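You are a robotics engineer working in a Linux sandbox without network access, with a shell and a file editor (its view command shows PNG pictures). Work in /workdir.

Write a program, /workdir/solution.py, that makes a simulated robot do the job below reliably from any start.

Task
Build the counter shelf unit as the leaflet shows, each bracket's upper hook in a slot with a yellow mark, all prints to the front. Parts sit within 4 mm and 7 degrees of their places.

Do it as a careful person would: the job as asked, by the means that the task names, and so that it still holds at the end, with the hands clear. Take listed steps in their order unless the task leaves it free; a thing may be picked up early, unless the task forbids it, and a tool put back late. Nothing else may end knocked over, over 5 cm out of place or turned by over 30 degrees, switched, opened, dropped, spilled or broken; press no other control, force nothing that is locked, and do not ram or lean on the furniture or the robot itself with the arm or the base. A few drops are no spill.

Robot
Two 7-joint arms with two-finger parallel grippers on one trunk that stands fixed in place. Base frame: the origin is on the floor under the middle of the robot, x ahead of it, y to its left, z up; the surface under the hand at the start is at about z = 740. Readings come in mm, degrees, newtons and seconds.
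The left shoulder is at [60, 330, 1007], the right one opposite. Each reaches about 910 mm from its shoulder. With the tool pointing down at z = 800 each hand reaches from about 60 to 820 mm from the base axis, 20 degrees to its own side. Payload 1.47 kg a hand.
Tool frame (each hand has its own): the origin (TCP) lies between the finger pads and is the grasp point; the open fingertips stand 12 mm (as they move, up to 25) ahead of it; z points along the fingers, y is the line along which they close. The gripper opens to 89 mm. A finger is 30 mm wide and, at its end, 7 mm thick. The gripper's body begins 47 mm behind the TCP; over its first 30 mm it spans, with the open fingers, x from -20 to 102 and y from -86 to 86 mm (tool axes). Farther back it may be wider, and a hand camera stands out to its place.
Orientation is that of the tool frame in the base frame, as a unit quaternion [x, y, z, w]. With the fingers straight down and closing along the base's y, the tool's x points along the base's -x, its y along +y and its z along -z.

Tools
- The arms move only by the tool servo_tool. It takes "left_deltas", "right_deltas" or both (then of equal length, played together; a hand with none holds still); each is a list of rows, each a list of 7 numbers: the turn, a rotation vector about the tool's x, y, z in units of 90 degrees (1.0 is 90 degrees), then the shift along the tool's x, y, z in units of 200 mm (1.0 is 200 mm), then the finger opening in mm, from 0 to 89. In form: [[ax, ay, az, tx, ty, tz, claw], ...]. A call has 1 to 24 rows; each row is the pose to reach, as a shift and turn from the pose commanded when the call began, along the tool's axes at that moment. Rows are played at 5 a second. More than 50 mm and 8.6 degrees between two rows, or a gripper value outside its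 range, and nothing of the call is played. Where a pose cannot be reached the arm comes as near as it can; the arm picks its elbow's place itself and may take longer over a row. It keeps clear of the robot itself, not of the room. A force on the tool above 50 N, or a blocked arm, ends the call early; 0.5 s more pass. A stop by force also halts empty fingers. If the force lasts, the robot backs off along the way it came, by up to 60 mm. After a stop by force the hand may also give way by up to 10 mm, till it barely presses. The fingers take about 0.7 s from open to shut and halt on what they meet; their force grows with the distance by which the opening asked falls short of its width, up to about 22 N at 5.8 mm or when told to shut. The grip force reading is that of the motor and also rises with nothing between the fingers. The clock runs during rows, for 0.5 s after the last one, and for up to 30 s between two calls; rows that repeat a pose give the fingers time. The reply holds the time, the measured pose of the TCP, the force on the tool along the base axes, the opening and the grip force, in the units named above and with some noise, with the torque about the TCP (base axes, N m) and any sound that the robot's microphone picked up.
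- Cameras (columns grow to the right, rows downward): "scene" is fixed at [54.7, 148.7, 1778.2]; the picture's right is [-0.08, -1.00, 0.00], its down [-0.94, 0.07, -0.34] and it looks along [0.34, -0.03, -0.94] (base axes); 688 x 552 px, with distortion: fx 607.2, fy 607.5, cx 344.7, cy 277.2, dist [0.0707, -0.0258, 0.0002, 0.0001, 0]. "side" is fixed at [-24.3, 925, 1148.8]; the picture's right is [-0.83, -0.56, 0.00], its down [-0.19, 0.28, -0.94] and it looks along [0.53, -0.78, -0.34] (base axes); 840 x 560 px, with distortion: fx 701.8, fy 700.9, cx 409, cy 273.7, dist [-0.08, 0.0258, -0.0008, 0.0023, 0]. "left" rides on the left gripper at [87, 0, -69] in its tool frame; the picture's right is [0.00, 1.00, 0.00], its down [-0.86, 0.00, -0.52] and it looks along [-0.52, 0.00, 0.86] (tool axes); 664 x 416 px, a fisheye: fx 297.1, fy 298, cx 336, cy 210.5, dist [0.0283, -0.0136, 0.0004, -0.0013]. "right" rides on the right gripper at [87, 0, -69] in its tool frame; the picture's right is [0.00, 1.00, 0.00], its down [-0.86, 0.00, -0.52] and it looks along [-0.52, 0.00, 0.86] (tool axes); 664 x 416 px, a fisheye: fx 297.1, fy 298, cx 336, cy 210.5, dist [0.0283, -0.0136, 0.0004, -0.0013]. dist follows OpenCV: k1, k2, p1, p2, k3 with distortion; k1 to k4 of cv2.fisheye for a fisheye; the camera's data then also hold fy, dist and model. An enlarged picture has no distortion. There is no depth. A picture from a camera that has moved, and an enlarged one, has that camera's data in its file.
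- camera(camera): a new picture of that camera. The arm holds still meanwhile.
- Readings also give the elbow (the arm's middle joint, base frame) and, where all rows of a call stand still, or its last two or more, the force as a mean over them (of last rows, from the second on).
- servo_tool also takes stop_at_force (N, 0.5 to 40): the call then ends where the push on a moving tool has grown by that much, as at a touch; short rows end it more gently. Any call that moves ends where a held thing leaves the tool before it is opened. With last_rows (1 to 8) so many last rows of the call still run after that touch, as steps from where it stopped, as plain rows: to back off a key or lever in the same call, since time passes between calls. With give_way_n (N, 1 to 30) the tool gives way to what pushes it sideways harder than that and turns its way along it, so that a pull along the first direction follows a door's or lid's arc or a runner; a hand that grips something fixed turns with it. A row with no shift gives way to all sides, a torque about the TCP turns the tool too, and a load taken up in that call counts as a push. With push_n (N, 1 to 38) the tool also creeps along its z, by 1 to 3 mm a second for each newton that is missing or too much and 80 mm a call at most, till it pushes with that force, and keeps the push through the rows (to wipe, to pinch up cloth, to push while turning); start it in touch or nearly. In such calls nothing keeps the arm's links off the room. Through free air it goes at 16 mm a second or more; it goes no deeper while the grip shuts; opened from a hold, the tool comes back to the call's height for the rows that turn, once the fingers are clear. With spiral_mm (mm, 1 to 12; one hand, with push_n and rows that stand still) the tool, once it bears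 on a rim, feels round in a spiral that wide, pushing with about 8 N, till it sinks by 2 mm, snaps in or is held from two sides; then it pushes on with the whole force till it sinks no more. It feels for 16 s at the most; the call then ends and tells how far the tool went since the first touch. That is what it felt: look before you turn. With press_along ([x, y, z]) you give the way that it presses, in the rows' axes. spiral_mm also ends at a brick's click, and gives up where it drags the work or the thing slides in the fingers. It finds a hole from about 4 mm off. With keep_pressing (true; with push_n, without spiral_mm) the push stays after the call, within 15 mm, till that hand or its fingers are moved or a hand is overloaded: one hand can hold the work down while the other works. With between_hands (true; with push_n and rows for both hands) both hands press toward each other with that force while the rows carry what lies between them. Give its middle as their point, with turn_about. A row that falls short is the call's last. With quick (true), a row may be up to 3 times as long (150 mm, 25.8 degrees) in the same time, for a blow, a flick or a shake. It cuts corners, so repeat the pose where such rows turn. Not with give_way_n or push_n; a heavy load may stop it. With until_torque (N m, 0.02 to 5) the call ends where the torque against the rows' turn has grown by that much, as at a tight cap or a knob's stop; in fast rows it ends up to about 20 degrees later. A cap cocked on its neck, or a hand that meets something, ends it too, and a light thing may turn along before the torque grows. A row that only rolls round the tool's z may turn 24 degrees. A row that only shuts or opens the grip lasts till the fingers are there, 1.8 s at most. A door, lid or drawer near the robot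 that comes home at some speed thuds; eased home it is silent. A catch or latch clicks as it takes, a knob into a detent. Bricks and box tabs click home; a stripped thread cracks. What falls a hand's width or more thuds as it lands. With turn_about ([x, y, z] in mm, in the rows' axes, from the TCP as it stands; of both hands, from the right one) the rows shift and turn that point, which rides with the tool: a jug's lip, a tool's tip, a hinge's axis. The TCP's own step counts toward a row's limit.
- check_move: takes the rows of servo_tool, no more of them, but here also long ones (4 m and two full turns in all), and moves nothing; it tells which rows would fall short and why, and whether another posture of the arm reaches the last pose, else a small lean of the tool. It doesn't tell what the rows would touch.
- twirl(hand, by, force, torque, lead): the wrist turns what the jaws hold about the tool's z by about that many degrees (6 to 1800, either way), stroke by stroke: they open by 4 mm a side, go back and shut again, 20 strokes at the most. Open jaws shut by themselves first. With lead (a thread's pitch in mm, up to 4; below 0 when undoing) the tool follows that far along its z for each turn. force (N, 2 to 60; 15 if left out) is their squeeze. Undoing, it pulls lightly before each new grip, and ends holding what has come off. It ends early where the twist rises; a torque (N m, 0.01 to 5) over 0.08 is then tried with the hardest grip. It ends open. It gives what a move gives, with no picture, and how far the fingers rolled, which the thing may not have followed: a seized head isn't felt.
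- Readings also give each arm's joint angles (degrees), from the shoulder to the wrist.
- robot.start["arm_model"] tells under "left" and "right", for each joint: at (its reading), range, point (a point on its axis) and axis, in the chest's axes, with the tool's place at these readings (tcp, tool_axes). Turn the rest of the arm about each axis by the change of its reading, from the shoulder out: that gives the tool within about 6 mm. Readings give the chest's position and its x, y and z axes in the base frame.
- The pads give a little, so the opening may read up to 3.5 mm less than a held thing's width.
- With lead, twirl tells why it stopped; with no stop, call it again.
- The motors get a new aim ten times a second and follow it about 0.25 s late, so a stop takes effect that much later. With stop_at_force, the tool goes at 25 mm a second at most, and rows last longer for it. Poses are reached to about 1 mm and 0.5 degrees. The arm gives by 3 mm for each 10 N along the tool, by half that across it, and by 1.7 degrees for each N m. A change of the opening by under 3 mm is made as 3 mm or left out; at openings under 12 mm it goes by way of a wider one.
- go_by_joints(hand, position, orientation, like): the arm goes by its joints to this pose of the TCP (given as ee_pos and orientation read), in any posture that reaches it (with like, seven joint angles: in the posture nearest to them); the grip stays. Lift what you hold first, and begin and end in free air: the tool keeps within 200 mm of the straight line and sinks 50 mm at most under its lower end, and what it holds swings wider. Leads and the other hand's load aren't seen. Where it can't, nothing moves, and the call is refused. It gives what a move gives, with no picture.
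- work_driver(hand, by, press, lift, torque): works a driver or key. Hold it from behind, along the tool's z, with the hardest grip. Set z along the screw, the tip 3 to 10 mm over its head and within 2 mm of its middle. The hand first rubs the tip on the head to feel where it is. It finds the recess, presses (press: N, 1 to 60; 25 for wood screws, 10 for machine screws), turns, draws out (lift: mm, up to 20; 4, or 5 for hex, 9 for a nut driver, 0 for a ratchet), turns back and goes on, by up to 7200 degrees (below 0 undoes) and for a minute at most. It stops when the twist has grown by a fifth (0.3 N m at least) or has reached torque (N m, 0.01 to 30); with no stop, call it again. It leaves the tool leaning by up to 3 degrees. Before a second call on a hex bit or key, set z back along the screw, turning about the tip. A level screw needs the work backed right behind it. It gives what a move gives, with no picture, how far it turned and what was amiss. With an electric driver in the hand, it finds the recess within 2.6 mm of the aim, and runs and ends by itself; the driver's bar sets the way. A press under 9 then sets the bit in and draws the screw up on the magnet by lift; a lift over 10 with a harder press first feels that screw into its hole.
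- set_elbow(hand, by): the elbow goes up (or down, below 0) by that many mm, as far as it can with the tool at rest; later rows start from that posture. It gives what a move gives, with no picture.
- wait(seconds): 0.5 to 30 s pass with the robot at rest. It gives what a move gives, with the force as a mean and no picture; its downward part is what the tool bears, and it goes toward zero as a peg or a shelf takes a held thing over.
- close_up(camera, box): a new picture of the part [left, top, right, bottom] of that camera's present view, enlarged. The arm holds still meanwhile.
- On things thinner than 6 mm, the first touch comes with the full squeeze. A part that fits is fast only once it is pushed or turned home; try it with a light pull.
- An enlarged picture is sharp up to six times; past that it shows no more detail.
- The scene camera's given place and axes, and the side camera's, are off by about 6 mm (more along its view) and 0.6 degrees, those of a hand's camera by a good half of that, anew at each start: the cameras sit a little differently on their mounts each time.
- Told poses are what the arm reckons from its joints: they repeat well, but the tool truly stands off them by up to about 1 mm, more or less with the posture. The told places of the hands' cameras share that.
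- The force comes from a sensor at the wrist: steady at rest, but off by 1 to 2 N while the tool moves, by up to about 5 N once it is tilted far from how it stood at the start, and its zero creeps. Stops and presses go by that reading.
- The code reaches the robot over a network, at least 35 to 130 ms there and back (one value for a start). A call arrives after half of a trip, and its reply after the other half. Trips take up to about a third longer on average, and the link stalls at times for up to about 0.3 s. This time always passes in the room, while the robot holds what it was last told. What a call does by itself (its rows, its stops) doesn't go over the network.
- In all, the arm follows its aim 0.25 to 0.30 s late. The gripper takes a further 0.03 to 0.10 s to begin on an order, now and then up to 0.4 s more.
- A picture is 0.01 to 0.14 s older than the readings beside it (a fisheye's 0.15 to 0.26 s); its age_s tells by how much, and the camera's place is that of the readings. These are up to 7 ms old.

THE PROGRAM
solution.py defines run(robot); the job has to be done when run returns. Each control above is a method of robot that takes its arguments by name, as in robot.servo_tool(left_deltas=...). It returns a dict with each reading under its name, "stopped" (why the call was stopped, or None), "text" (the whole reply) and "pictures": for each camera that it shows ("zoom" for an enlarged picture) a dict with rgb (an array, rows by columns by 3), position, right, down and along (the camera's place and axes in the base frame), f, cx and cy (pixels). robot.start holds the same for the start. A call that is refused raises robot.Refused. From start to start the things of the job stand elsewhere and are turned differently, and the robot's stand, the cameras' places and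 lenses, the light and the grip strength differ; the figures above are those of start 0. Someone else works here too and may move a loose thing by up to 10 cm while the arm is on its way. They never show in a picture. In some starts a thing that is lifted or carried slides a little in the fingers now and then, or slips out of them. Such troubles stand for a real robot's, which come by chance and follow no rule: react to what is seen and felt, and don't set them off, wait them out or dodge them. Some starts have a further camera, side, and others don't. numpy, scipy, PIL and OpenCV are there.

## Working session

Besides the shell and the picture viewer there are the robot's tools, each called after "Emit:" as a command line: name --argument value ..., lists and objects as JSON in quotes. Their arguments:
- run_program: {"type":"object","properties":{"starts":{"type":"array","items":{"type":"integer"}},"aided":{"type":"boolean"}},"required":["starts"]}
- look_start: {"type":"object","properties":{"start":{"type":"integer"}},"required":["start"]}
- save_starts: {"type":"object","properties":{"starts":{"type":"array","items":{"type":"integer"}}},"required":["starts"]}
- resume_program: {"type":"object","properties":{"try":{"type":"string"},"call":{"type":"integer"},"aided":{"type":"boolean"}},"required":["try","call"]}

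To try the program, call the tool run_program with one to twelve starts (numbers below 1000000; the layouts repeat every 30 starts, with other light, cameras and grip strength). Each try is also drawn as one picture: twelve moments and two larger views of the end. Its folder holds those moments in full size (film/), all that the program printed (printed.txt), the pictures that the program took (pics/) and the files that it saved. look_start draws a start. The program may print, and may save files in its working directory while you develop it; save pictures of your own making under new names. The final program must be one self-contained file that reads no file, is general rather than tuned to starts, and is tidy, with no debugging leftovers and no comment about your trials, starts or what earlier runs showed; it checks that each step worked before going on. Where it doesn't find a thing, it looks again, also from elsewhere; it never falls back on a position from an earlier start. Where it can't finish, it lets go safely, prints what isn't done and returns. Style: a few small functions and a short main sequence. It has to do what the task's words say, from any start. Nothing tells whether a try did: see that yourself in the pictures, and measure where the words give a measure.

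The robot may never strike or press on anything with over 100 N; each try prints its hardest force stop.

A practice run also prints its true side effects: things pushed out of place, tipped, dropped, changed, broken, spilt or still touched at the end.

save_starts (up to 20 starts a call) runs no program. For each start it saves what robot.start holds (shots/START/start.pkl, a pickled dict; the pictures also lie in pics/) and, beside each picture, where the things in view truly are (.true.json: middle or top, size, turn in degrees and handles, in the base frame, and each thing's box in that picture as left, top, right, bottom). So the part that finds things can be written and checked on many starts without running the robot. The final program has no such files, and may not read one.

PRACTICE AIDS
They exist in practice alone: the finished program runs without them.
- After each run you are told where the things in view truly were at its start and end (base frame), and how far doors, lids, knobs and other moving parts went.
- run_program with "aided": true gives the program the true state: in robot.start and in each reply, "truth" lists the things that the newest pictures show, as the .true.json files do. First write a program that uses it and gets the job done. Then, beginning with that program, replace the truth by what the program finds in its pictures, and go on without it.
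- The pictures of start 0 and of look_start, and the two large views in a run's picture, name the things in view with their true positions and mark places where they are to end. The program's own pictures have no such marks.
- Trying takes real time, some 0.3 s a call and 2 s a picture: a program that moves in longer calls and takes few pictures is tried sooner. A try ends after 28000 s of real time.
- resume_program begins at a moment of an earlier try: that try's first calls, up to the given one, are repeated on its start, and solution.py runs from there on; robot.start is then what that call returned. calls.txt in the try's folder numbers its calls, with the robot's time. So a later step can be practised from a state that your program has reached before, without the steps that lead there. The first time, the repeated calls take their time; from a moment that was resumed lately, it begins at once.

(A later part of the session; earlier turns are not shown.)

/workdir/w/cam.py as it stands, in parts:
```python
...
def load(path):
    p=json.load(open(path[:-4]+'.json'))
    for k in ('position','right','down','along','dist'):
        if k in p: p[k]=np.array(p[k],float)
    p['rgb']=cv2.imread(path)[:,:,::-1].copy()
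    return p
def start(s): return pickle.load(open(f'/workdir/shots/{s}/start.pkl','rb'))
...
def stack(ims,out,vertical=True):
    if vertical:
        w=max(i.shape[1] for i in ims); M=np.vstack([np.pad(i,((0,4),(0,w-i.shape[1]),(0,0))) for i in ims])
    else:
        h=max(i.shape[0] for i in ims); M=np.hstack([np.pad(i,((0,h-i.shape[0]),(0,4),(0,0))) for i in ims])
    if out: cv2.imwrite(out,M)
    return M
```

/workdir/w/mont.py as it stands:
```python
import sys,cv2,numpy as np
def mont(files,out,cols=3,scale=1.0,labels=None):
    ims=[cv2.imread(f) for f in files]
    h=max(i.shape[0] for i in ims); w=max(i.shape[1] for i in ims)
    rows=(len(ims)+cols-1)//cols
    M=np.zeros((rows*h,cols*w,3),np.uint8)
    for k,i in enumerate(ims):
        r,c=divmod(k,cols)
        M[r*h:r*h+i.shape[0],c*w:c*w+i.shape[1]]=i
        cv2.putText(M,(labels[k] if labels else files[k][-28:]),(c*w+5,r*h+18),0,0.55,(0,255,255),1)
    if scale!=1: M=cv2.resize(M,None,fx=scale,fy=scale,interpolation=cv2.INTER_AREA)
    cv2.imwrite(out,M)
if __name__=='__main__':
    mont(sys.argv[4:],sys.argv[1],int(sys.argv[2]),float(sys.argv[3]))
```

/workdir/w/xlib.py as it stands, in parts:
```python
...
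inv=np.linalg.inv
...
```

View /workdir/start0/pics/000_scene.png

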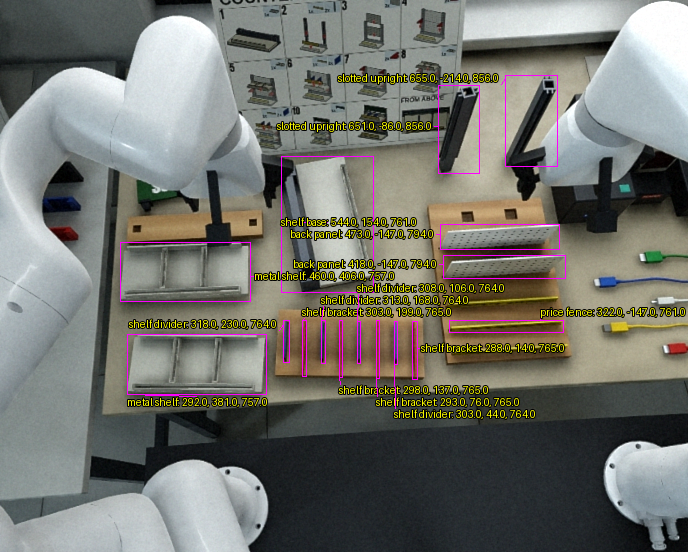

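View /workdir/start0/pics/000_side.png

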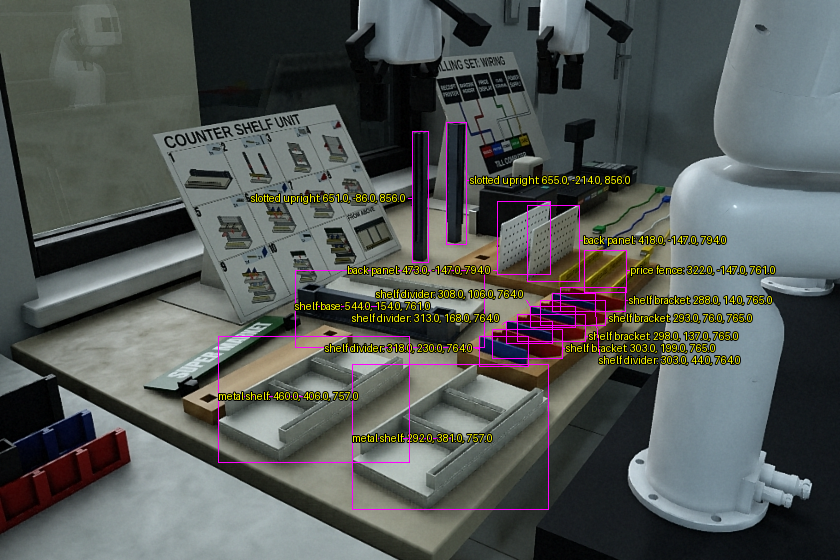

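```bash
cd /workdir; for r in 004 005 006 007 008 009 010; do echo $r; ls runs/${r}_start2/pics/*.png | xargs -n1 basename | tr '\n' ' '; echo; done; python3 - <<'E'
import pickle
s=pickle.load(open('shots/2/start.pkl','rb'))
for k,v in s.items():
    if k not in('pictures','text','truth'): print(k,v)
print(s['text'])
E
```

```text
004
000_left.png 000_right.png 000_scene.png 000_side.png 
005
000_left.png 000_right.png 000_scene.png 000_side.png 005_left.png 
006
000_left.png 000_right.png 000_scene.png 000_side.png 005_left.png 006_zoom.png 007_zoom.png 008_zoom.png 010_left.png 011_zoom.png 012_zoom.png 016_left.png 017_zoom.png 018_zoom.png 021_right.png 022_zoom.png 023_zoom.png 027_right.png 028_zoom.png 029_zoom.png 033_right.png 034_zoom.png 
007
000_left.png 000_right.png 000_scene.png 000_side.png 010_left.png 011_zoom.png 014_left.png 018_left.png 019_zoom.png 020_right.png 021_zoom.png 022_zoom.png 023_zoom.png 035_zoom.png 046_left.png 051_left.png 052_right.png 053_zoom.png 056_right.png 057_zoom.png 058_zoom.png 
008
000_left.png 000_right.png 000_scene.png 000_side.png 014_right.png 015_zoom.png 016_zoom.png 027_left.png 030_left.png 034_right.png 035_zoom.png 036_zoom.png 037_zoom.png 038_zoom.png 040_right.png 041_zoom.png 042_zoom.png 043_zoom.png 044_zoom.png 059_left.png 066_zoom.png 070_zoom.png 083_left.png 089_zoom.png 093_zoom.png 094_zoom.png 
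009
000_left.png 000_right.png 000_scene.png 000_side.png 008_left.png 012_left.png 018_right.png 019_zoom.png 020_zoom.png 023_zoom.png 024_zoom.png 033_left.png 038_left.png 043_right.png 044_zoom.png 047_right.png 048_zoom.png 
010
000_left.png 000_right.png 000_scene.png 000_side.png 009_left.png 011_left.png 013_left.png 016_left.png 018_left.png 020_left.png 023_left.png 025_left.png 027_left.png 029_left.png 032_left.png 034_left.png 037_left.png 
stopped None
time 0.0
left_ee_pos [444.5, 461.6, 1008.6]
left_orientation [0.0, 1.0, 0.0, 0.0]
left_force [0.0, 0.0, 0.0]
left_ft_torque [0.0, 0.0, 0.0]
left_opening 89.0
left_finger_force 0.1
left_joint angles [-70.1, -19.9, 45.1, 123.8, 14.8, 71.2, 148.4]
left_elbow [73.2, 256.0, 1294.9]
right_ee_pos [458.1, -65.5, 1000.0]
right_orientation [-0.001, 1.0, 0.0, 0.0]
right_force [0.0, 0.0, 0.0]
right_ft_torque [0.0, 0.0, 0.0]
right_opening 89.0
right_finger_force 0.0
right_joint angles [29.7, 0.4, 3.9, 111.0, 0.0, 68.6, -146.5]
right_elbow [105.8, -300.1, 1300.0]
chest position [-0.0, -0.0, 1007.1]
chest axes [[1.0, 0.0004, 0.0], [-0.0004, 1.0, 0.0], [0.0, 0.0, 1.0]]
arm_model {'left': {'at': [-70.06, -19.95, 45.1, 123.8, 14.77, 71.17, 148.42], 'range': [[-175.0, 175.0], [-116.0, 118.0], [-175.0, 175.0], [-3.0, 181.0], [-175.0, 175.0], [-95.0, 178.0], [-175.0, 175.0]], 'point': [[60.0, 330.0, 0.0], [60.0, 330.0, 0.0], [25.9, 236.0, 275.4], [72.7, 256.1, 288.1], [379.8, 421.8, 248.4], [379.8, 421.8, 248.4], [444.5, 461.6, 151.4]], 'axis': [[0.0, 0.0, -1.0], [-0.94, 0.3411, 0.0], [0.1164, 0.3207, -0.94], [-0.4364, 0.8667, 0.2417], [-0.8061, -0.4959, 0.3228], [-0.5239, 0.8518, 0.0003], [0.0001, -0.0003, 1.0]], 'slides': [False, False, False, False, False, False, False], 'tcp': [444.5, 461.7, 1.6], 'tool_axes': [[-1.0, -0.0002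, 0.0001], [-0.0002, 1.0, 0.0003], [-0.0001, 0.0003, -1.0]]}, 'right': {'at': [29.72, 0.37, 3.87, 111.03, 0.01, 68.59, -146.47], 'range': [[-175.0, 175.0], [-116.0, 118.0], [-175.0, 175.0], [-3.0, 181.0], [-175.0, 175.0], [-95.0, 178.0], [-175.0, 175.0]], 'point': [[60.0, -330.0, 0.0], [60.0, -330.0, 0.0], [61.7, -329.1, 293.0], [105.4, -300.0, 292.7], [394.6, -107.9, 239.8], [394.6, -107.9, 239.8], [457.9, -65.8, 142.8]], 'axis': [[0.0, 0.0, 1.0], [-0.4957, 0.8685, 0.0], [0.0057, 0.0032, 1.0], [-0.5532, 0.833, 0.0004], [0.7755, 0.5152, -0.3649], [-0.5532, 0.8331, 0.0006], [-0.0002, 0.0006, -1.0]], 'slides': [False, False, False, False, False, False, False], 'tcp': [457.9, -65.8, -7.0], 'tool_axes': [[-1.0, -0.0009, 0.0002], [-0.0009, 1.0, 0.0006], [-0.0002, 0.0006, -1.0]]}}
time: 0.0
left_ee_pos: [444.5, 461.6, 1008.6]
left_orientation: [0.0, 1.0, 0.0, 0.0]
left_force: [0.0, 0.0, 0.0]
left_ft_torque: [0.0, 0.0, 0.0]
left_opening: 89.0
left_finger_force: 0.1
left_joint angles: [-70.1, -19.9, 45.1, 123.8, 14.8, 71.2, 148.4]
left_elbow: [73.2, 256.0, 1294.9]
right_ee_pos: [458.1, -65.5, 1000.0]
right_orientation: [-0.001, 1.0, 0.0, 0.0]
right_force: [0.0, 0.0, 0.0]
right_ft_torque: [0.0, 0.0, 0.0]
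right_opening: 89.0
right_finger_force: 0.0
right_joint angles: [29.7, 0.4, 3.9, 111.0, 0.0, 68.6, -146.5]
right_elbow: [105.8, -300.1, 1300.0]
chest position: [-0.0, -0.0, 1007.1]
chest axes: [[1.0, 0.0004, 0.0], [-0.0004, 1.0, 0.0], [0.0, 0.0, 1.0]]
```

```bash
cd /workdir; python3 w/mont.py w/m1.png 4 0.6 runs/006_start2/pics/0{05,06,07,08,10,11,12,16,17,18,21,22,23,27,28,29}_*.png
```

```text
(no output)
```

View /workdir/w/m1.png

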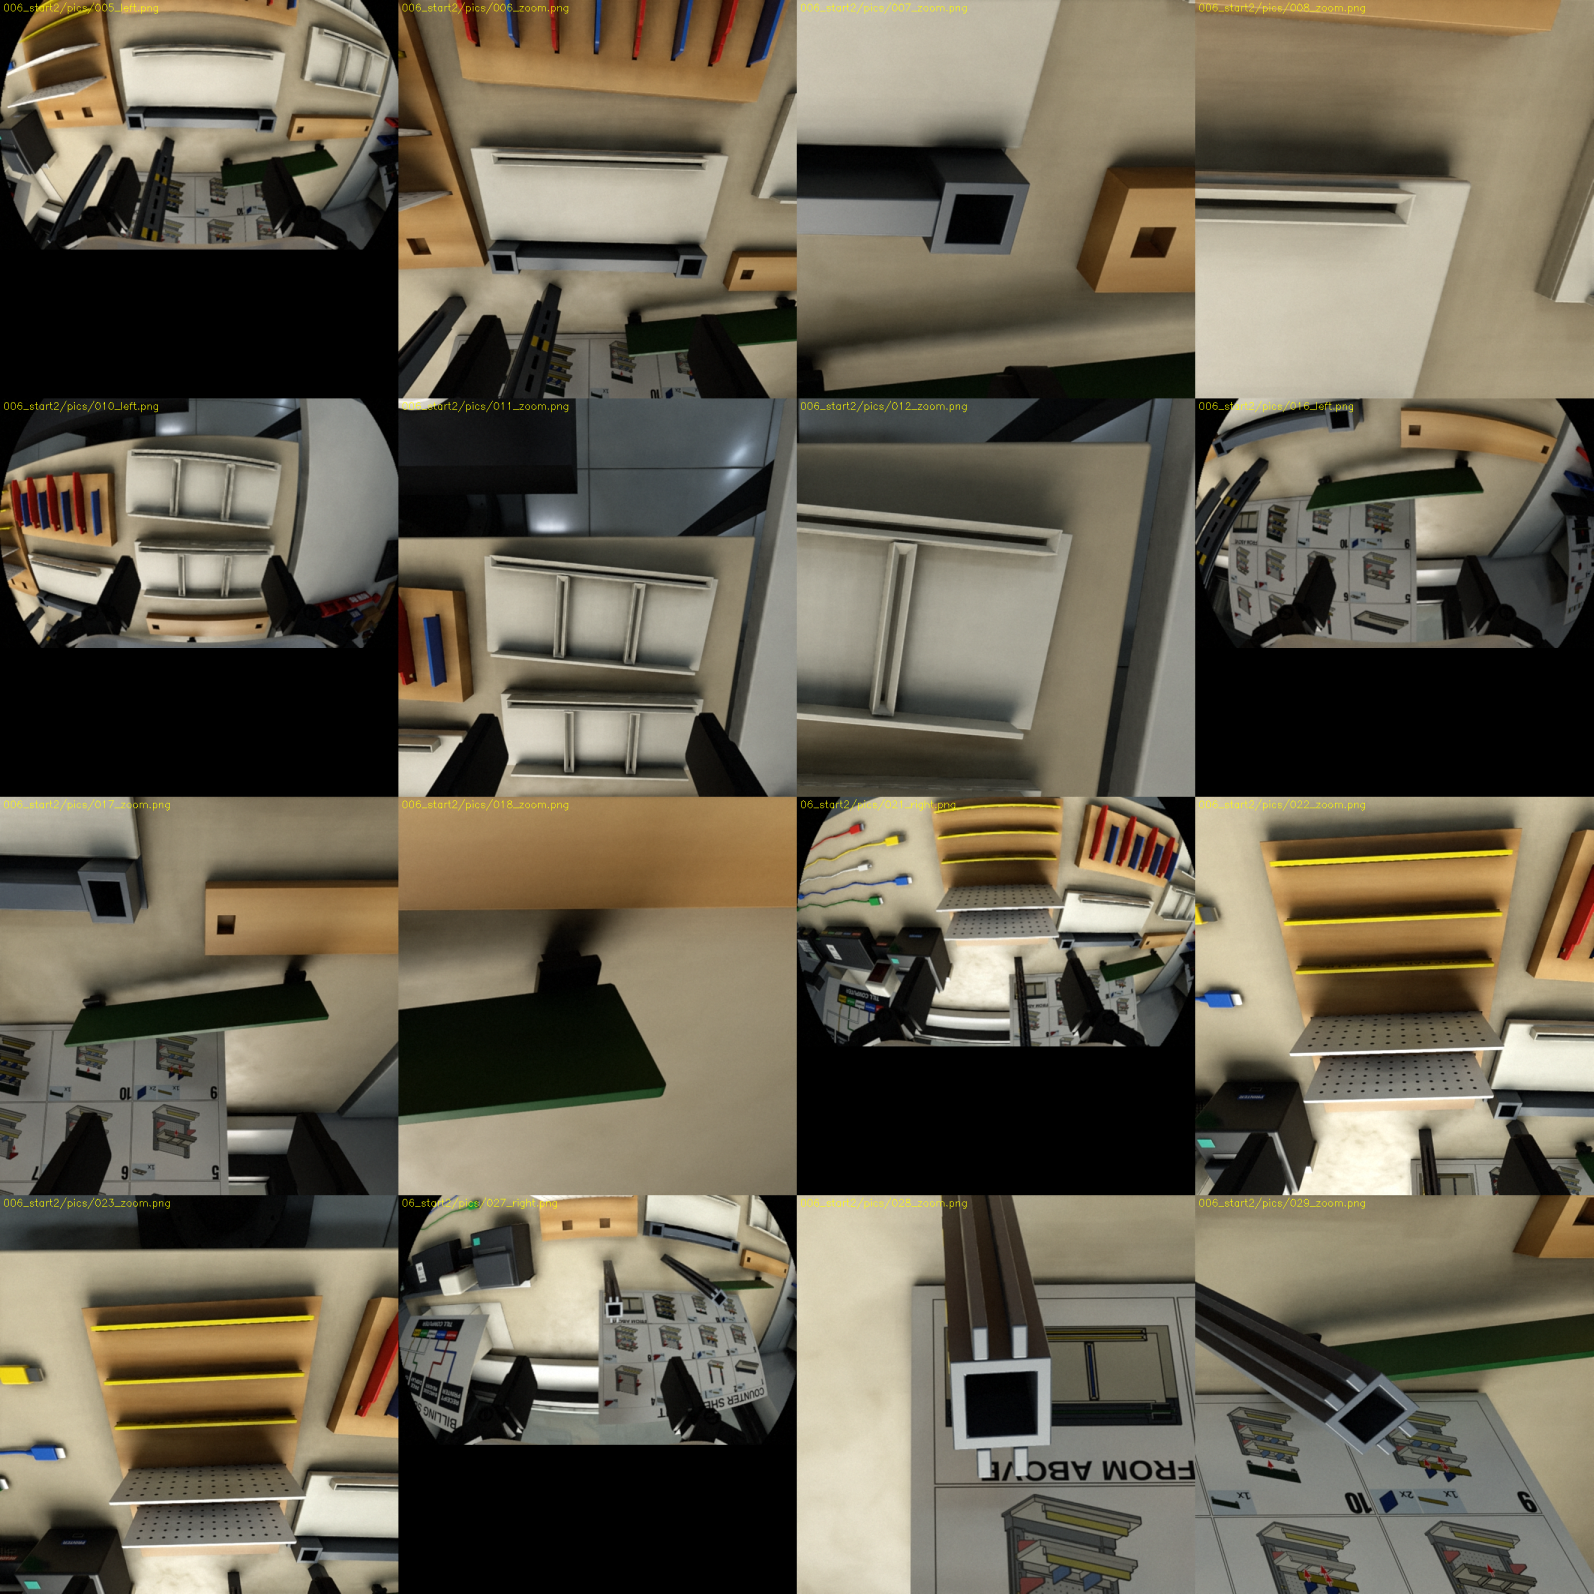

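```bash
cd /workdir; python3 w/mont.py w/m1.png 4 0.6 runs/006_start2/pics/034*.png runs/007_start2/pics/0{11,19,21,22,23,35,53,57,58}_*.png runs/008_start2/pics/0{15,16,35,36,37,38}_*.png; python3 w/mont.py w/m2.png 4 0.6 runs/008_start2/pics/0{41,42,43,44,66,70,89,93,94}_*.png runs/009_start2/pics/0{19,20,23,24,44,48}_*.png
```

```text
(no output)
```

View /workdir/w/m1.png

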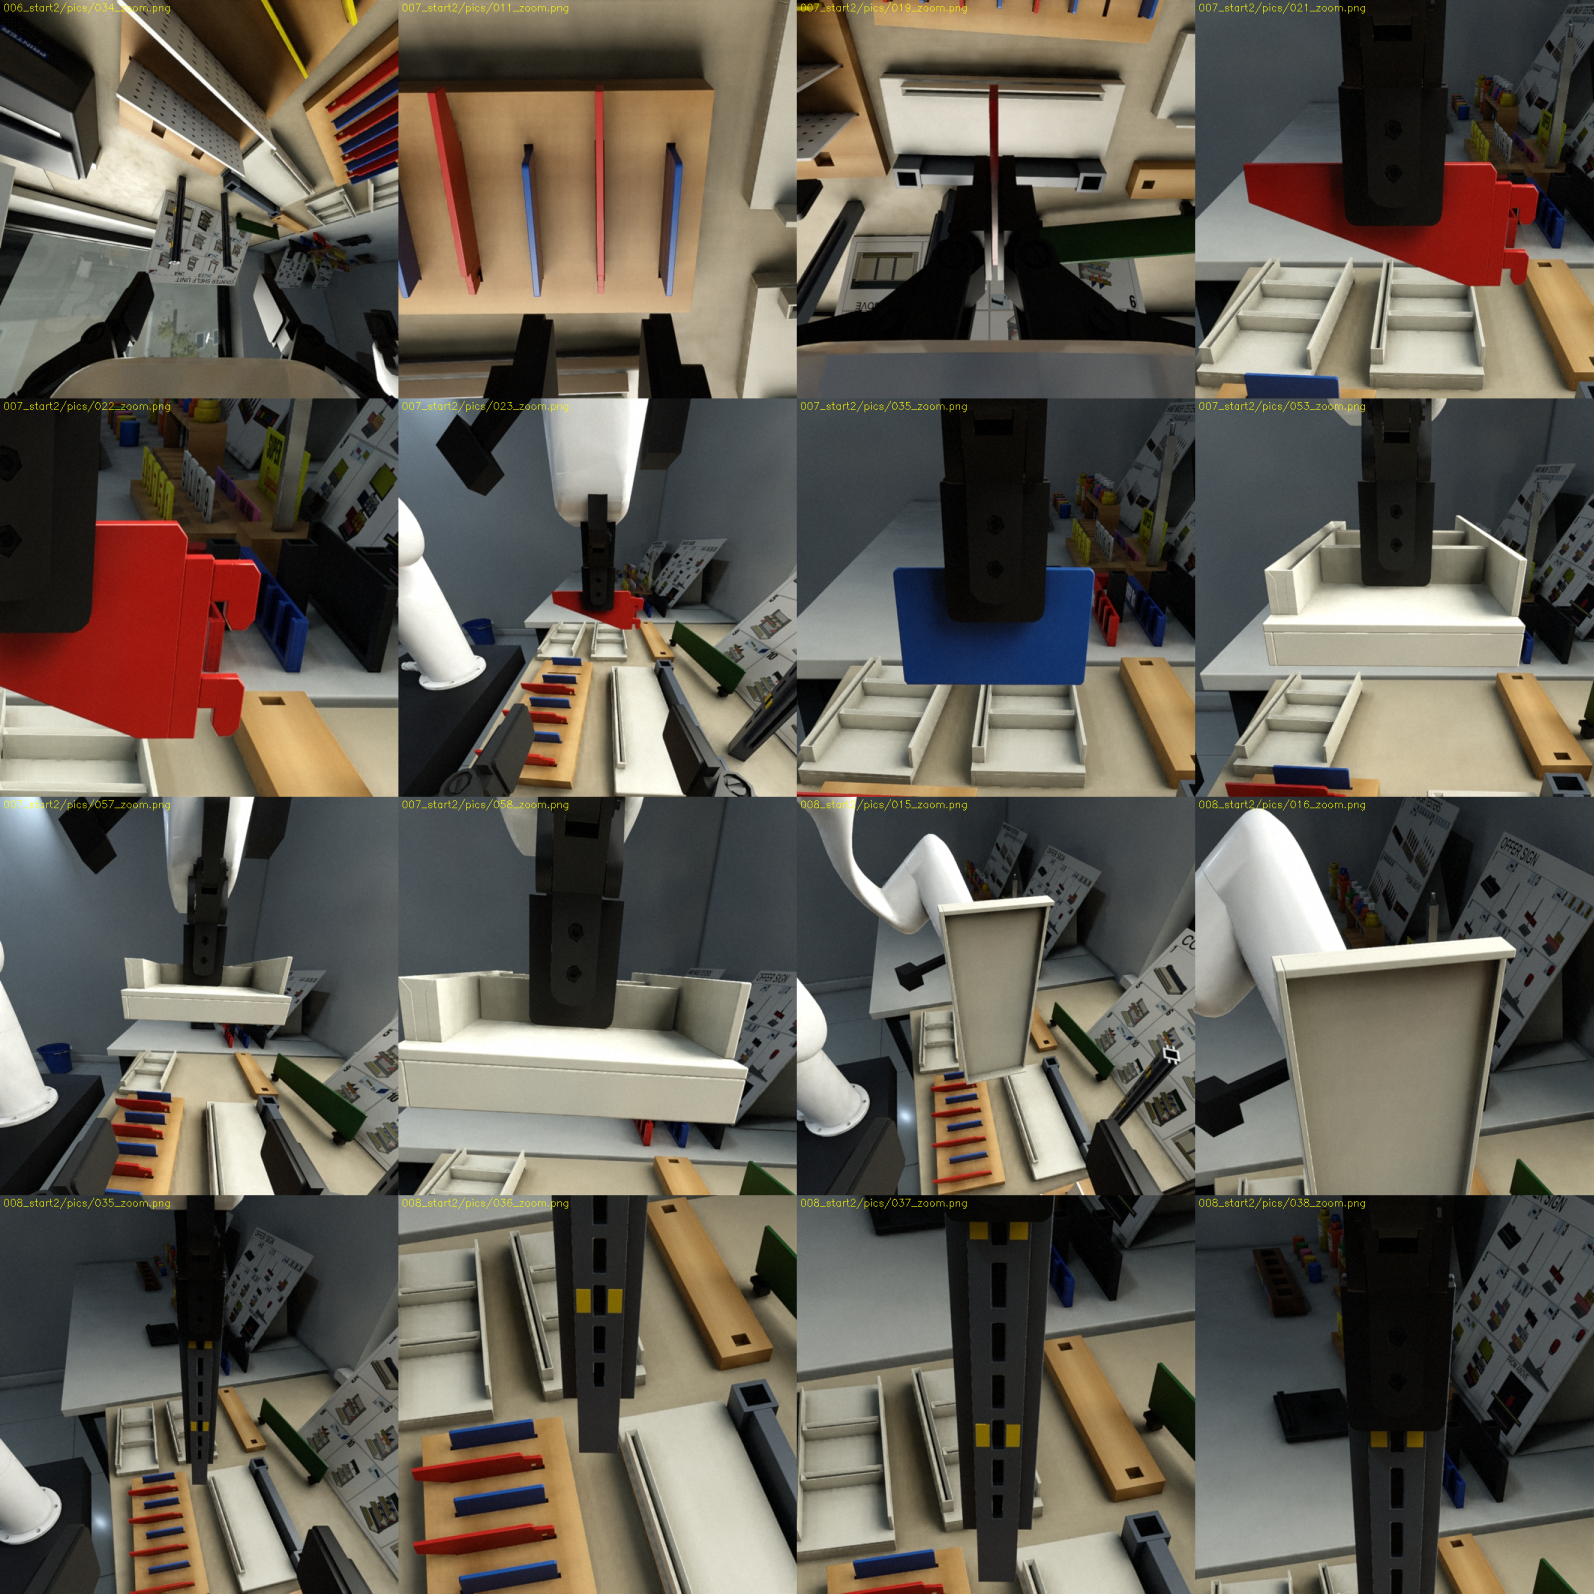

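View /workdir/w/m2.png

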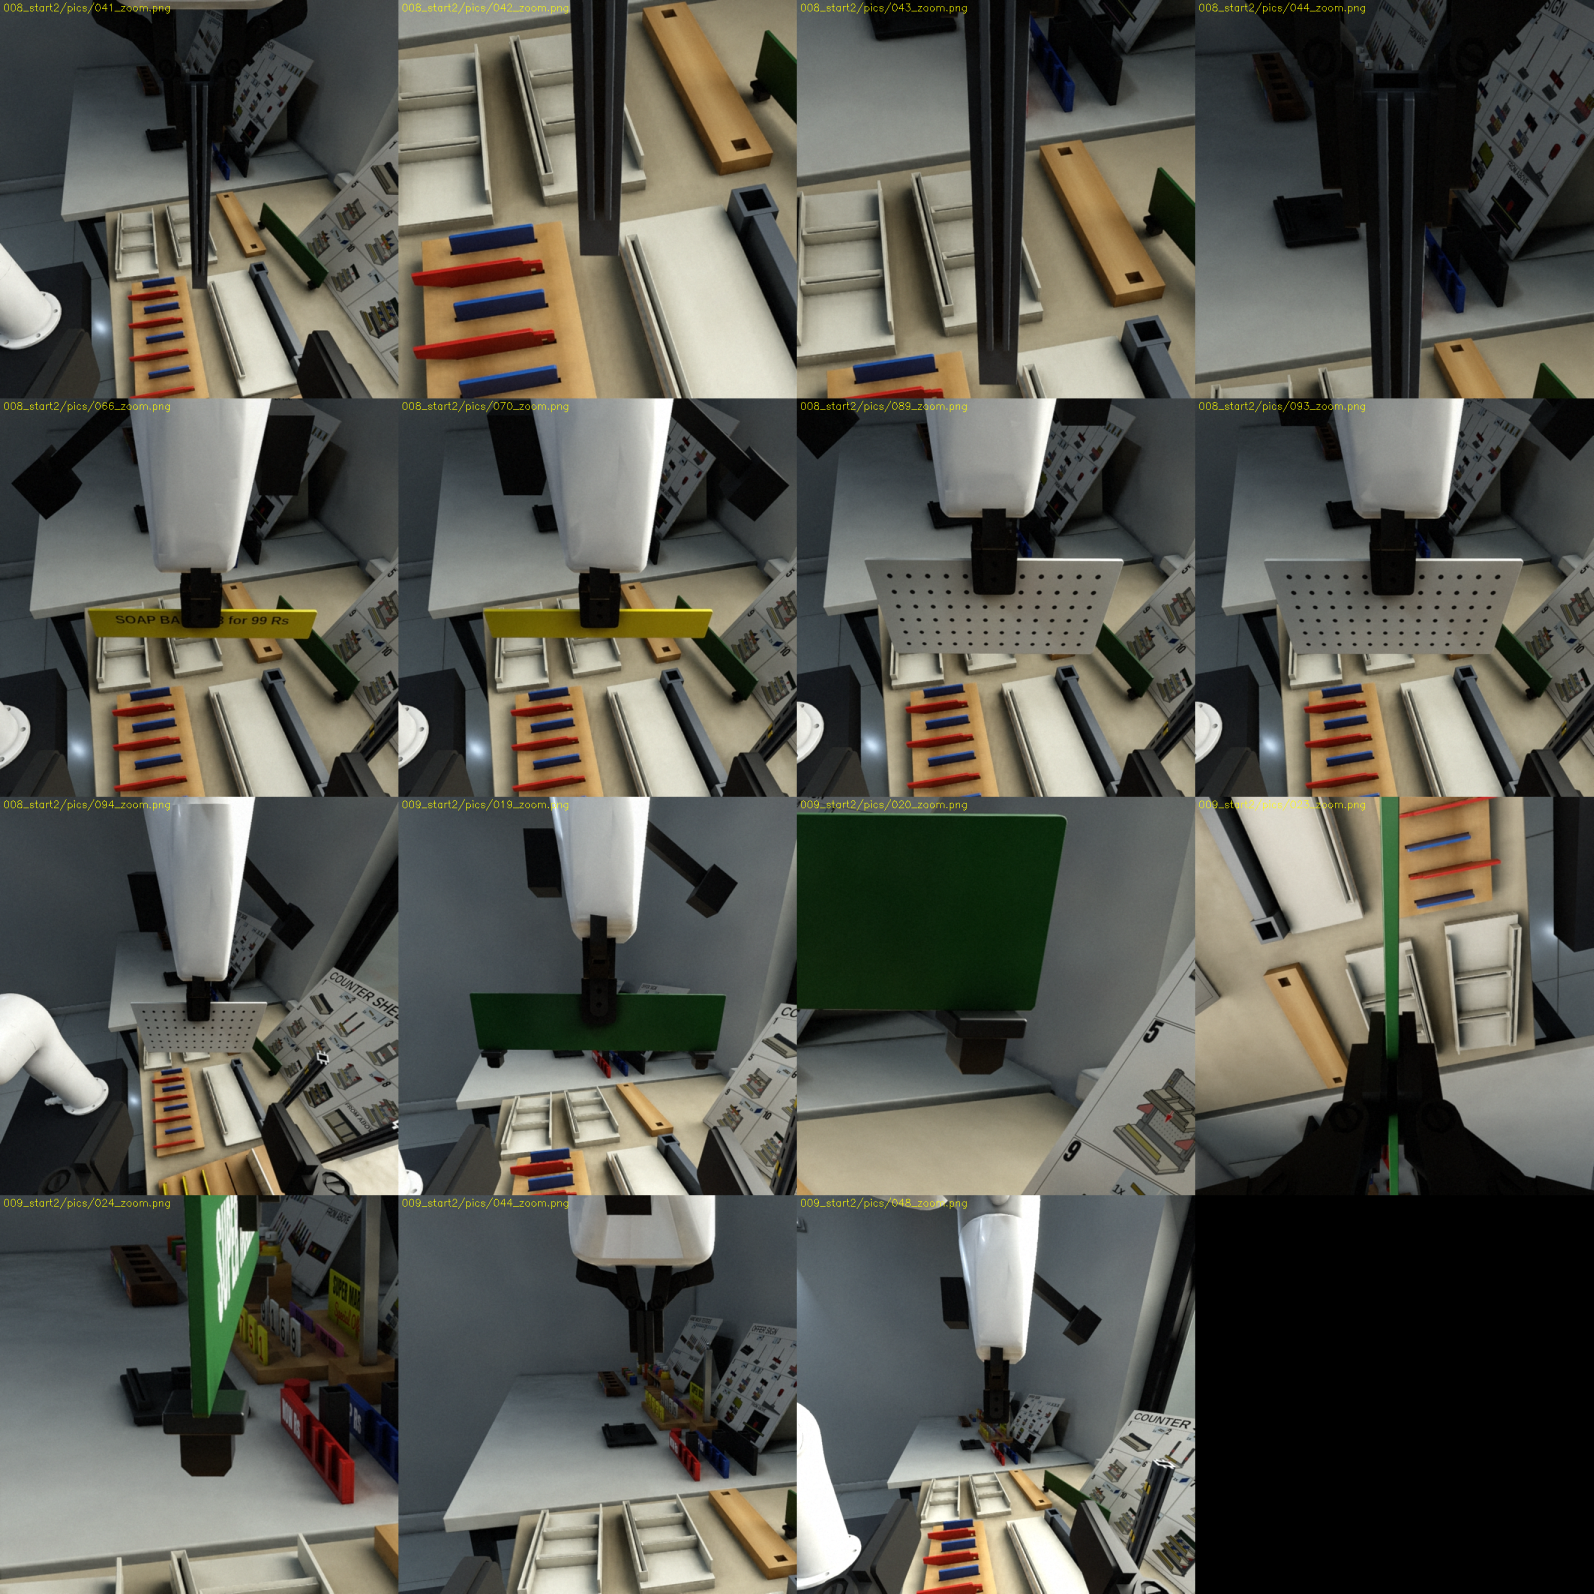

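```bash
mkdir -p /workdir/src && cd /workdir && cat > src/a_head.py <<'E'
"""Build the counter shelf unit of the leaflet.

Every part is found with the hand cameras by fitting its edges, taken, carried along a
checked path, felt into its place and looked at again.  Lengths are in mm, angles in degrees.
Poses are 4 x 4 matrices; a part's own x runs along it, y to its back and z up.
"""
import itertools

import cv2
import numpy as np
from numpy.linalg import inv, norm
from scipy.spatial.transform import Rotation

TABLE = 740.0
RANDOM = np.random.default_rng(0)


class Trouble(Exception):
    """A step did not work."""


# ---------------------------------------------------------------- poses

def pose(x=0.0, y=0.0, z=0.0, rx=0.0, ry=0.0, rz=0.0):
    """A shift and a rotation vector as a matrix."""
    matrix = np.eye(4)
    matrix[:3, :3] = cv2.Rodrigues(np.radians([rx, ry, rz]))[0]
    matrix[:3, 3] = x, y, z
    return matrix


def vector(matrix):
    """The six numbers that pose() takes."""
    return np.r_[matrix[:3, 3], Rotation.from_matrix(matrix[:3, :3]).as_rotvec(degrees=True)]


def frame(origin, axes):
    matrix = np.eye(4)
    matrix[:3, :3] = np.transpose(axes)
    matrix[:3, 3] = origin
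    return matrix


def apply(matrix, points):
    return np.asarray(points, float) @ matrix[:3, :3].T + matrix[:3, 3]


def unit(v):
    return v / (norm(v, axis=-1, keepdims=True) + 1e-9)


def heading(v):
    return np.degrees(np.arctan2(v[1], v[0]))


def wrapped(angle):
    return (angle + 180) % 360 - 180

E
cat > src/c_fit.py <<'E'

# ---------------------------------------------------------------- pictures and edge fitting

class View:
    """A picture of a hand camera, with the hand as it stood."""

    def __init__(self, picture, hand, tool, opening):
        self.picture, self.hand, self.tool, self.opening = picture, hand, tool, opening
        self.told = frame(picture["position"], [picture[k] for k in ("right", "down", "along")])
        self.rgb = cv2.GaussianBlur(picture["rgb"].astype(np.float32), (0, 0), 0.7)
        self.light = np.log(self.rgb + 20)

    def camera(self, mount=None):
        """The camera's pose, corrected for how it really sits on the hand."""
        seat = self.tool @ CAMERA
        return seat @ pose(*(self.hand.mount if mount is None else mount)) @ inv(seat) @ self.told

    def project(self, points, mount=None):
        return pixels(self.picture, apply(inv(self.camera(mount)), points))

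    def sees(self, points, things):
        """Which points lie in the picture, hidden neither by the things nor by the hand."""
        camera = self.camera()
        local = apply(inv(camera), points)
        size = np.array(self.rgb.shape[1::-1])
        spots = pixels(self.picture, local)
        seen = (unit(local)[:, 2] > 0.48) & ((spots > 4) & (spots < size - 5)).all(1)
        blocks = [(t.pose, t.shape.boxes) for t in things] + [(self.tool, finger_boxes(self.opening))]
        for place, boxes in blocks:
            back = inv(place)
            seen[seen] = ~crosses(apply(back, camera[:3, 3]), apply(back, points[seen]), boxes)
        return seen

    def sample(self, image, spots):
        spots = spots.astype(np.float32)
        return cv2.remap(image, spots[..., 0], spots[..., 1], cv2.INTER_LINEAR, None, cv2.BORDER_REPLICATE)


def pixels(lens, local):
    """Where points in the camera's own axes lie in its picture."""
    flat = local[..., :2] / np.maximum(local[..., 2:], 1e-3)
    if lens.get("model") == "fisheye":
        radius = norm(flat, axis=-1, keepdims=True) + 1e-9
        angle = np.arctan(radius)
        flat = flat / radius * angle * np.polyval([*lens["dist"][::-1], 1], angle ** 2)
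    return flat * [lens["f"], lens.get("fy", lens["f"])] + [lens["cx"], lens["cy"]]


def crosses(eye, points, boxes):
    """Whether the line from the eye to each point passes through one of the boxes."""
    rays = (points - eye + 1e-9)[:, None]
    low, high = (boxes[:, 0] + 0.15 - eye) / rays, (boxes[:, 1] - 0.15 - eye) / rays
    enter, leave = np.minimum(low, high).max(2), np.maximum(low, high).min(2)
    return ((enter < leave) & (enter < 1) & (leave > 0)).any(1)


class Probe:
    """The edges that a picture shows across the visible edges of a thing's model."""

    def __init__(self, view, thing, others, spread):
        ends = apply(thing.pose, thing.shape.edges)
        seen = view.sees(ends.mean(1), [thing, *others])
        span = np.diff(view.project(ends), axis=1)[:, 0]
        keep = np.flatnonzero(seen & (norm(span, axis=1) > 0.8))
        keep = keep[np.linspace(0, len(keep) - 1, min(len(keep), 500)).astype(int)]
        self.view, self.count, self.points = view, len(keep), thing.shape.edges[keep].mean(1)
        self.normals = unit(span[keep]) @ [[0, 1], [-1, 0]]
        self.spots = view.project(apply(thing.pose, self.points))
        self.slopes = np.stack([self.moved(thing.pose @ pose(*step)) for step in np.eye(6) * 0.1], 1) * 10
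        if self.count:
            self.scale = np.median(norm(self.slopes[:, :3], axis=1))
            self.reach = int(np.clip(2.2 * norm(self.slopes * spread, axis=1).max(), 8, 150))
            self.find_edges(span[keep])

    def moved(self, place, mount=None):
        """How far each model point moves across its edge, in pixels."""
        return ((self.view.project(apply(place, self.points), mount) - self.spots) * self.normals).sum(1)

    def find_edges(self, span):
        steps = np.arange(-self.reach - 2, self.reach + 3)[:, None]
        lines = self.spots[:, None] + steps * self.normals[:, None]
        along = unit(span) * np.clip(norm(span, axis=1), 6, 16)[:, None]
        light = np.stack([self.view.sample(self.view.light, lines + k * along[:, None])
                          for k in np.linspace(-0.5, 0.5, 5)])
        change = light[:, :, 2:] - light[:, :, :-2]
        change = norm(change.mean(0), axis=-1) - 0.5 * norm(change.std(0), axis=-1)
        before, here, after = change[:, :-2], change[:, 1:-1], change[:, 2:]
        peak = (here > before) & (here >= after) & (here > 0.012)
        self.strength = np.where(peak, here / (np.abs(here) + 0.08), 0).astype(np.float32)
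        self.offset = steps[2:-2, 0] + np.where(peak, (after - before) / (2 * (2 * here - before - after) + 1e-9), 0)

    def score(self, steps, slack):
        """For each of many small steps of the thing, how well its edges then lie on the picture's."""
        width = max(0.8, slack * self.scale)
        near = self.strength.copy()
        for k in range(1, min(int(2.5 * width) + 1, self.reach)):
            faded = self.strength * np.exp(-0.5 * (k / width) ** 2)
            near[:, k:] = np.maximum(near[:, k:], faded[:, :-k])
            near[:, :-k] = np.maximum(near[:, :-k], faded[:, k:])
        near -= 0.7 * cv2.blur(near, (int(10 * width) | 1, 1))
        column = np.clip(np.rint(steps @ self.slopes.T).astype(int) + self.reach, 0, 2 * self.reach)
        return near[np.arange(self.count), column].sum(1)

    def nearest(self, expected, slack):
        """The offset of the edge that best answers each model point, and its weight."""
        width = max(0.9, slack * self.scale)
        merit = self.strength * np.exp(-0.5 * ((self.offset - expected[:, None]) / width) ** 2)
        best = np.arange(self.count), merit.argmax(1)
        return self.offset[best], merit[best]


def probe(views, thing, others, spread):
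    return [p for p in (Probe(view, thing, others, spread) for view in views) if p.count >= 6]


def search(probes, spread):
    """The step of the thing, within about the spread, that suits the pictures best."""
    count = sum(p.count for p in probes)
    sway = np.sqrt(sum(((p.slopes / p.scale) ** 2).sum(0) for p in probes) / count) + 1e-6
    steps, slack = RANDOM.normal(size=(2000, 6)) * spread, 0.25 * (spread * sway).max()
    steps[0] = 0
    while True:
        merit = sum(p.score(steps, slack) for p in probes) / count - 0.004 * ((steps / spread) ** 2).sum(1)
        best = steps[np.argsort(-merit)[:50]]
        if slack < 0.25:
            return best[0]
        noise = np.minimum(1.2 * slack / sway, 0.6 * spread)
        steps = np.vstack([best, np.repeat(best, 20, 0) + RANDOM.normal(size=(1000, 6)) * noise])
        slack *= 0.7


def settle(slopes, probes, prior, spread):
    """Least squares on the nearest edges; prior is the step that leads back to the expected state."""
    step = np.zeros(len(spread))
    for slack in (0.6, 0.5, 0.4, 0.3, 0.3, 0.3):
        matrix, right = np.diag(spread ** -2.0), prior / spread ** 2
        for slope, p in zip(slopes, probes):
            offset, weight = p.nearest(slope @ step, slack)
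            weight = weight / (0.5 + 0.4 * p.scale) ** 2
            matrix, right = matrix + (slope.T * weight) @ slope, right + slope.T @ (weight * offset)
        step = np.linalg.solve(matrix, right)
    return step


def fit(thing, views, others, spread):
    """A copy of the thing, moved onto its edges in the views, with the share of them that were found."""
    spread = np.maximum(np.array(spread, float), 1e-3)
    found = Thing(thing.kind, thing.pose)
    for stage in (spread, np.minimum(spread, 1.0), None, None):
        probes = probe(views, found, others, np.minimum(spread, 0.5) if stage is None else stage)
        if not probes:
            return found
        if stage is None:
            step = settle([p.slopes for p in probes], probes, vector(inv(found.pose) @ thing.pose), spread)
        else:
            step = search(probes, stage)
        found.pose = found.pose @ pose(*step)
    found.match = float(np.concatenate([p.nearest(p.slopes @ step, 0.4)[1] for p in probes]).mean())
    return found

E
cat > src/b_shapes.py <<'E'

# ---------------------------------------------------------------- shapes

def box(x, y, z):
    """A box from its three ranges; a single number is a range about zero."""
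    return np.transpose([(-r, r) if np.isscalar(r) else sorted(r) for r in (x, y, z)]).astype(float)


def loop(*corners):
    return [(a, b) for a, b in zip(corners, corners[1:] + corners[:1])]


def rim(x, y, z):
    """The edges of a level rectangle."""
    (x0, y0, _), (x1, y1, _) = box(x, y, 0)
    return loop((x0, y0, z), (x1, y0, z), (x1, y1, z), (x0, y1, z))


def wires(x, y, z):
    """The twelve edges of a box."""
    low, high = rim(x, y, z[0]), rim(x, y, z[1])
    return low + high + [(a[0], b[0]) for a, b in zip(low, high)]


def about(middle, half):
    return middle - half, middle + half


def plate(outline, half):
    """The edges of an upright plate with an outline in x and z."""
    faces = [loop(*[(x, y, z) for x, z in outline]) for y in (-half, half)]
    return faces[0] + faces[1] + [(a[0], b[0]) for a, b in zip(*faces)]


class Shape:
    """Boxes that hide and obstruct, and edges, cut into short pieces, that show in pictures."""

    def __init__(self, blocks=(), boxes=(), edges=(), piece=3.0):
        self.boxes = np.array([box(*b) for b in (*blocks, *boxes)])
        pieces = []
        for a, b in [*edges, *(e for block in blocks for e in wires(*block))]:
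            stops = np.linspace(a, b, max(1, round(norm(np.subtract(b, a)) / piece)) + 1)
            pieces += zip(stops[:-1], stops[1:])
        self.edges = np.array(pieces)
        self.bounds = np.array([self.boxes[:, 0].min(0), self.boxes[:, 1].max(0)])


class Thing:
    """A part of some kind at some pose; match tells how well the pictures bore that out."""

    def __init__(self, kind, place):
        self.kind, self.shape, self.pose, self.match = kind, SHAPES[kind], place, 0.0


def finger_boxes(opening):
    """The fingers and the palm in the tool's frame."""
    tip, gap = 25.5 - 13 * (opening / 89) ** 2, opening / 2
    boxes = [box(24, 52, (-77, -46))]
    for side in (-1, 1):
        boxes += [box(16, (side * gap, side * (gap + 9)), (tip - 20, tip)),
                  box(16, (side * gap, side * (gap + 16)), (tip - 46, tip - 15)),
                  box(14, (side * 0.3 * gap, side * (0.75 * gap + 52)), (-50, tip - 46))]
    return np.array(boxes)


CAMERA = frame((87, 0, -69), [(0, 1, 0), (-0.8555, 0, -0.5178), (-0.5178, 0, 0.8555)])
SHAPES = {}
E
cat > w/dev.py <<'E'
"""offline helpers: exec the src files and wrap recorded pictures"""
import sys,glob,json,pickle,re,numpy as np,cv2
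np.set_printoptions(precision=2,suppress=True,linewidth=200)
for f in sorted(glob.glob('/workdir/src/*.py')): exec(compile(open(f).read(),f,'exec'))
def loadpic(path):
    p=json.load(open(path[:-4]+'.json')); p['rgb']=cv2.imread(path)[:,:,::-1].copy(); return p
class FakeHand:
    def __init__(s,m=None): s.mount=np.zeros(6) if m is None else np.array(m,float)
def toldframe(p): return frame(p['position'],[p[k] for k in('right','down','along')])
def oldview(run,n,base,hand,opening=89):
    g=lambda n:loadpic(glob.glob(f'/workdir/runs/{run:03d}_*/pics/{n:03d}_*.png')[0])
    return View(g(n),hand,toldframe(g(base))@inv(CAMERA),opening)
def draw(view,things,others=(),scale=1,gain=1.0,hand=False):
    im=view.picture['rgb'][:,:,::-1].astype(float); im=(255*(im/255)**(1/gain)).astype(np.uint8)
    im=cv2.resize(im,None,fx=scale,fy=scale,interpolation=cv2.INTER_CUBIC)
    for t in things:
        e=apply(t.pose,t.shape.edges).mean(1); s=view.sees(e,[*things,*others]); uv=(view.project(e[s])+.5)*scale-.5
        for u,v in uv: cv2.circle(im,(int(u*16),int(v*16)),int(12*max(1,scale**.5)),(255,0,255) if t.kind in('header',) else (0,255,0),-1,cv2.LINE_AA,4)
    if hand:
        for b in finger_boxes(view.opening):
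            for a,c in wires(*b.T):
                uv=(view.project(apply(view.tool,np.linspace(a,c,12)))+.5)*scale-.5
                cv2.polylines(im,[np.clip(uv,-5000,5000).astype(np.int32)],False,(0,255,255),1)
    return im
def grid(ims,out,cols=3,scale=1):
    h=max(i.shape[0] for i in ims); w=max(i.shape[1] for i in ims); rows=(len(ims)+cols-1)//cols
    M=np.zeros((rows*h,cols*w,3),np.uint8)
    for k,i in enumerate(ims): M[k//cols*h:k//cols*h+i.shape[0],k%cols*w:k%cols*w+i.shape[1]]=i
    cv2.imwrite(out,cv2.resize(M,None,fx=scale,fy=scale,interpolation=cv2.INTER_AREA))
E
cat runs/006_start2/pics/006_zoom.json; echo; cat runs/006_start2/pics/005_left.json; echo; cat runs/006_start2/pics/007_zoom.json; sed -n 1,40p runs/006_start2/calls.txt | cut -c1-150
```

```text
{"position": [402.7, 204.3, 1015.9], "right": [-0.0004, 1.0, 0.0008], "down": [0.8563, -0.0002, 0.5165], "along": [0.5165, 0.0008, -0.8563], "f": 404.8, "cx": 335.4, "cy": 449.6, "age_s": 0.184}
{"position": [402.8, 204.3, 1015.8], "right": [-0.0009, 1.0, 0.0014], "down": [0.8567, 0.0001, 0.5157], "along": [0.5157, 0.0016, -0.8567], "f": 297.1, "cx": 336.0, "cy": 210.5, "fy": 298.0, "dist": [0.0283, -0.0136, 0.0004, -0.0013], "model": "fisheye", "age_s": 0.174}
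{"position": [402.8, 204.8, 1015.8], "right": [-0.0012, 1.0, 0.0004], "down": [0.8559, 0.0008, 0.5171], "along": [0.5171, 0.0009, -0.8559], "f": 1261.7, "cx": -179.4, "cy": 380.3, "age_s": 0.174}1 2.6 s servo_tool
2 3.8 s servo_tool
3 5.6 s servo_tool
4 5.7 s camera
5 5.8 s close_up
6 5.9 s close_up
7 6.0 s close_up
8 8.3 s servo_tool
9 8.4 s camera
10 8.5 s close_up
11 8.6 s close_up
12 10.0 s servo_tool
13 11.4 s servo_tool
14 11.5 s camera
15 11.6 s close_up
16 11.7 s close_up
17 13.5 s servo_tool
18 16.1 s servo_tool
19 16.2 s camera
20 16.3 s close_up
21 16.4 s close_up
22 18.4 s servo_tool
23 21.1 s servo_tool
24 21.1 s camera
25 21.2 s close_up
26 21.3 s close_up
27 23.4 s servo_tool
28 25.4 s servo_tool
29 25.5 s camera
30 25.6 s close_up
```

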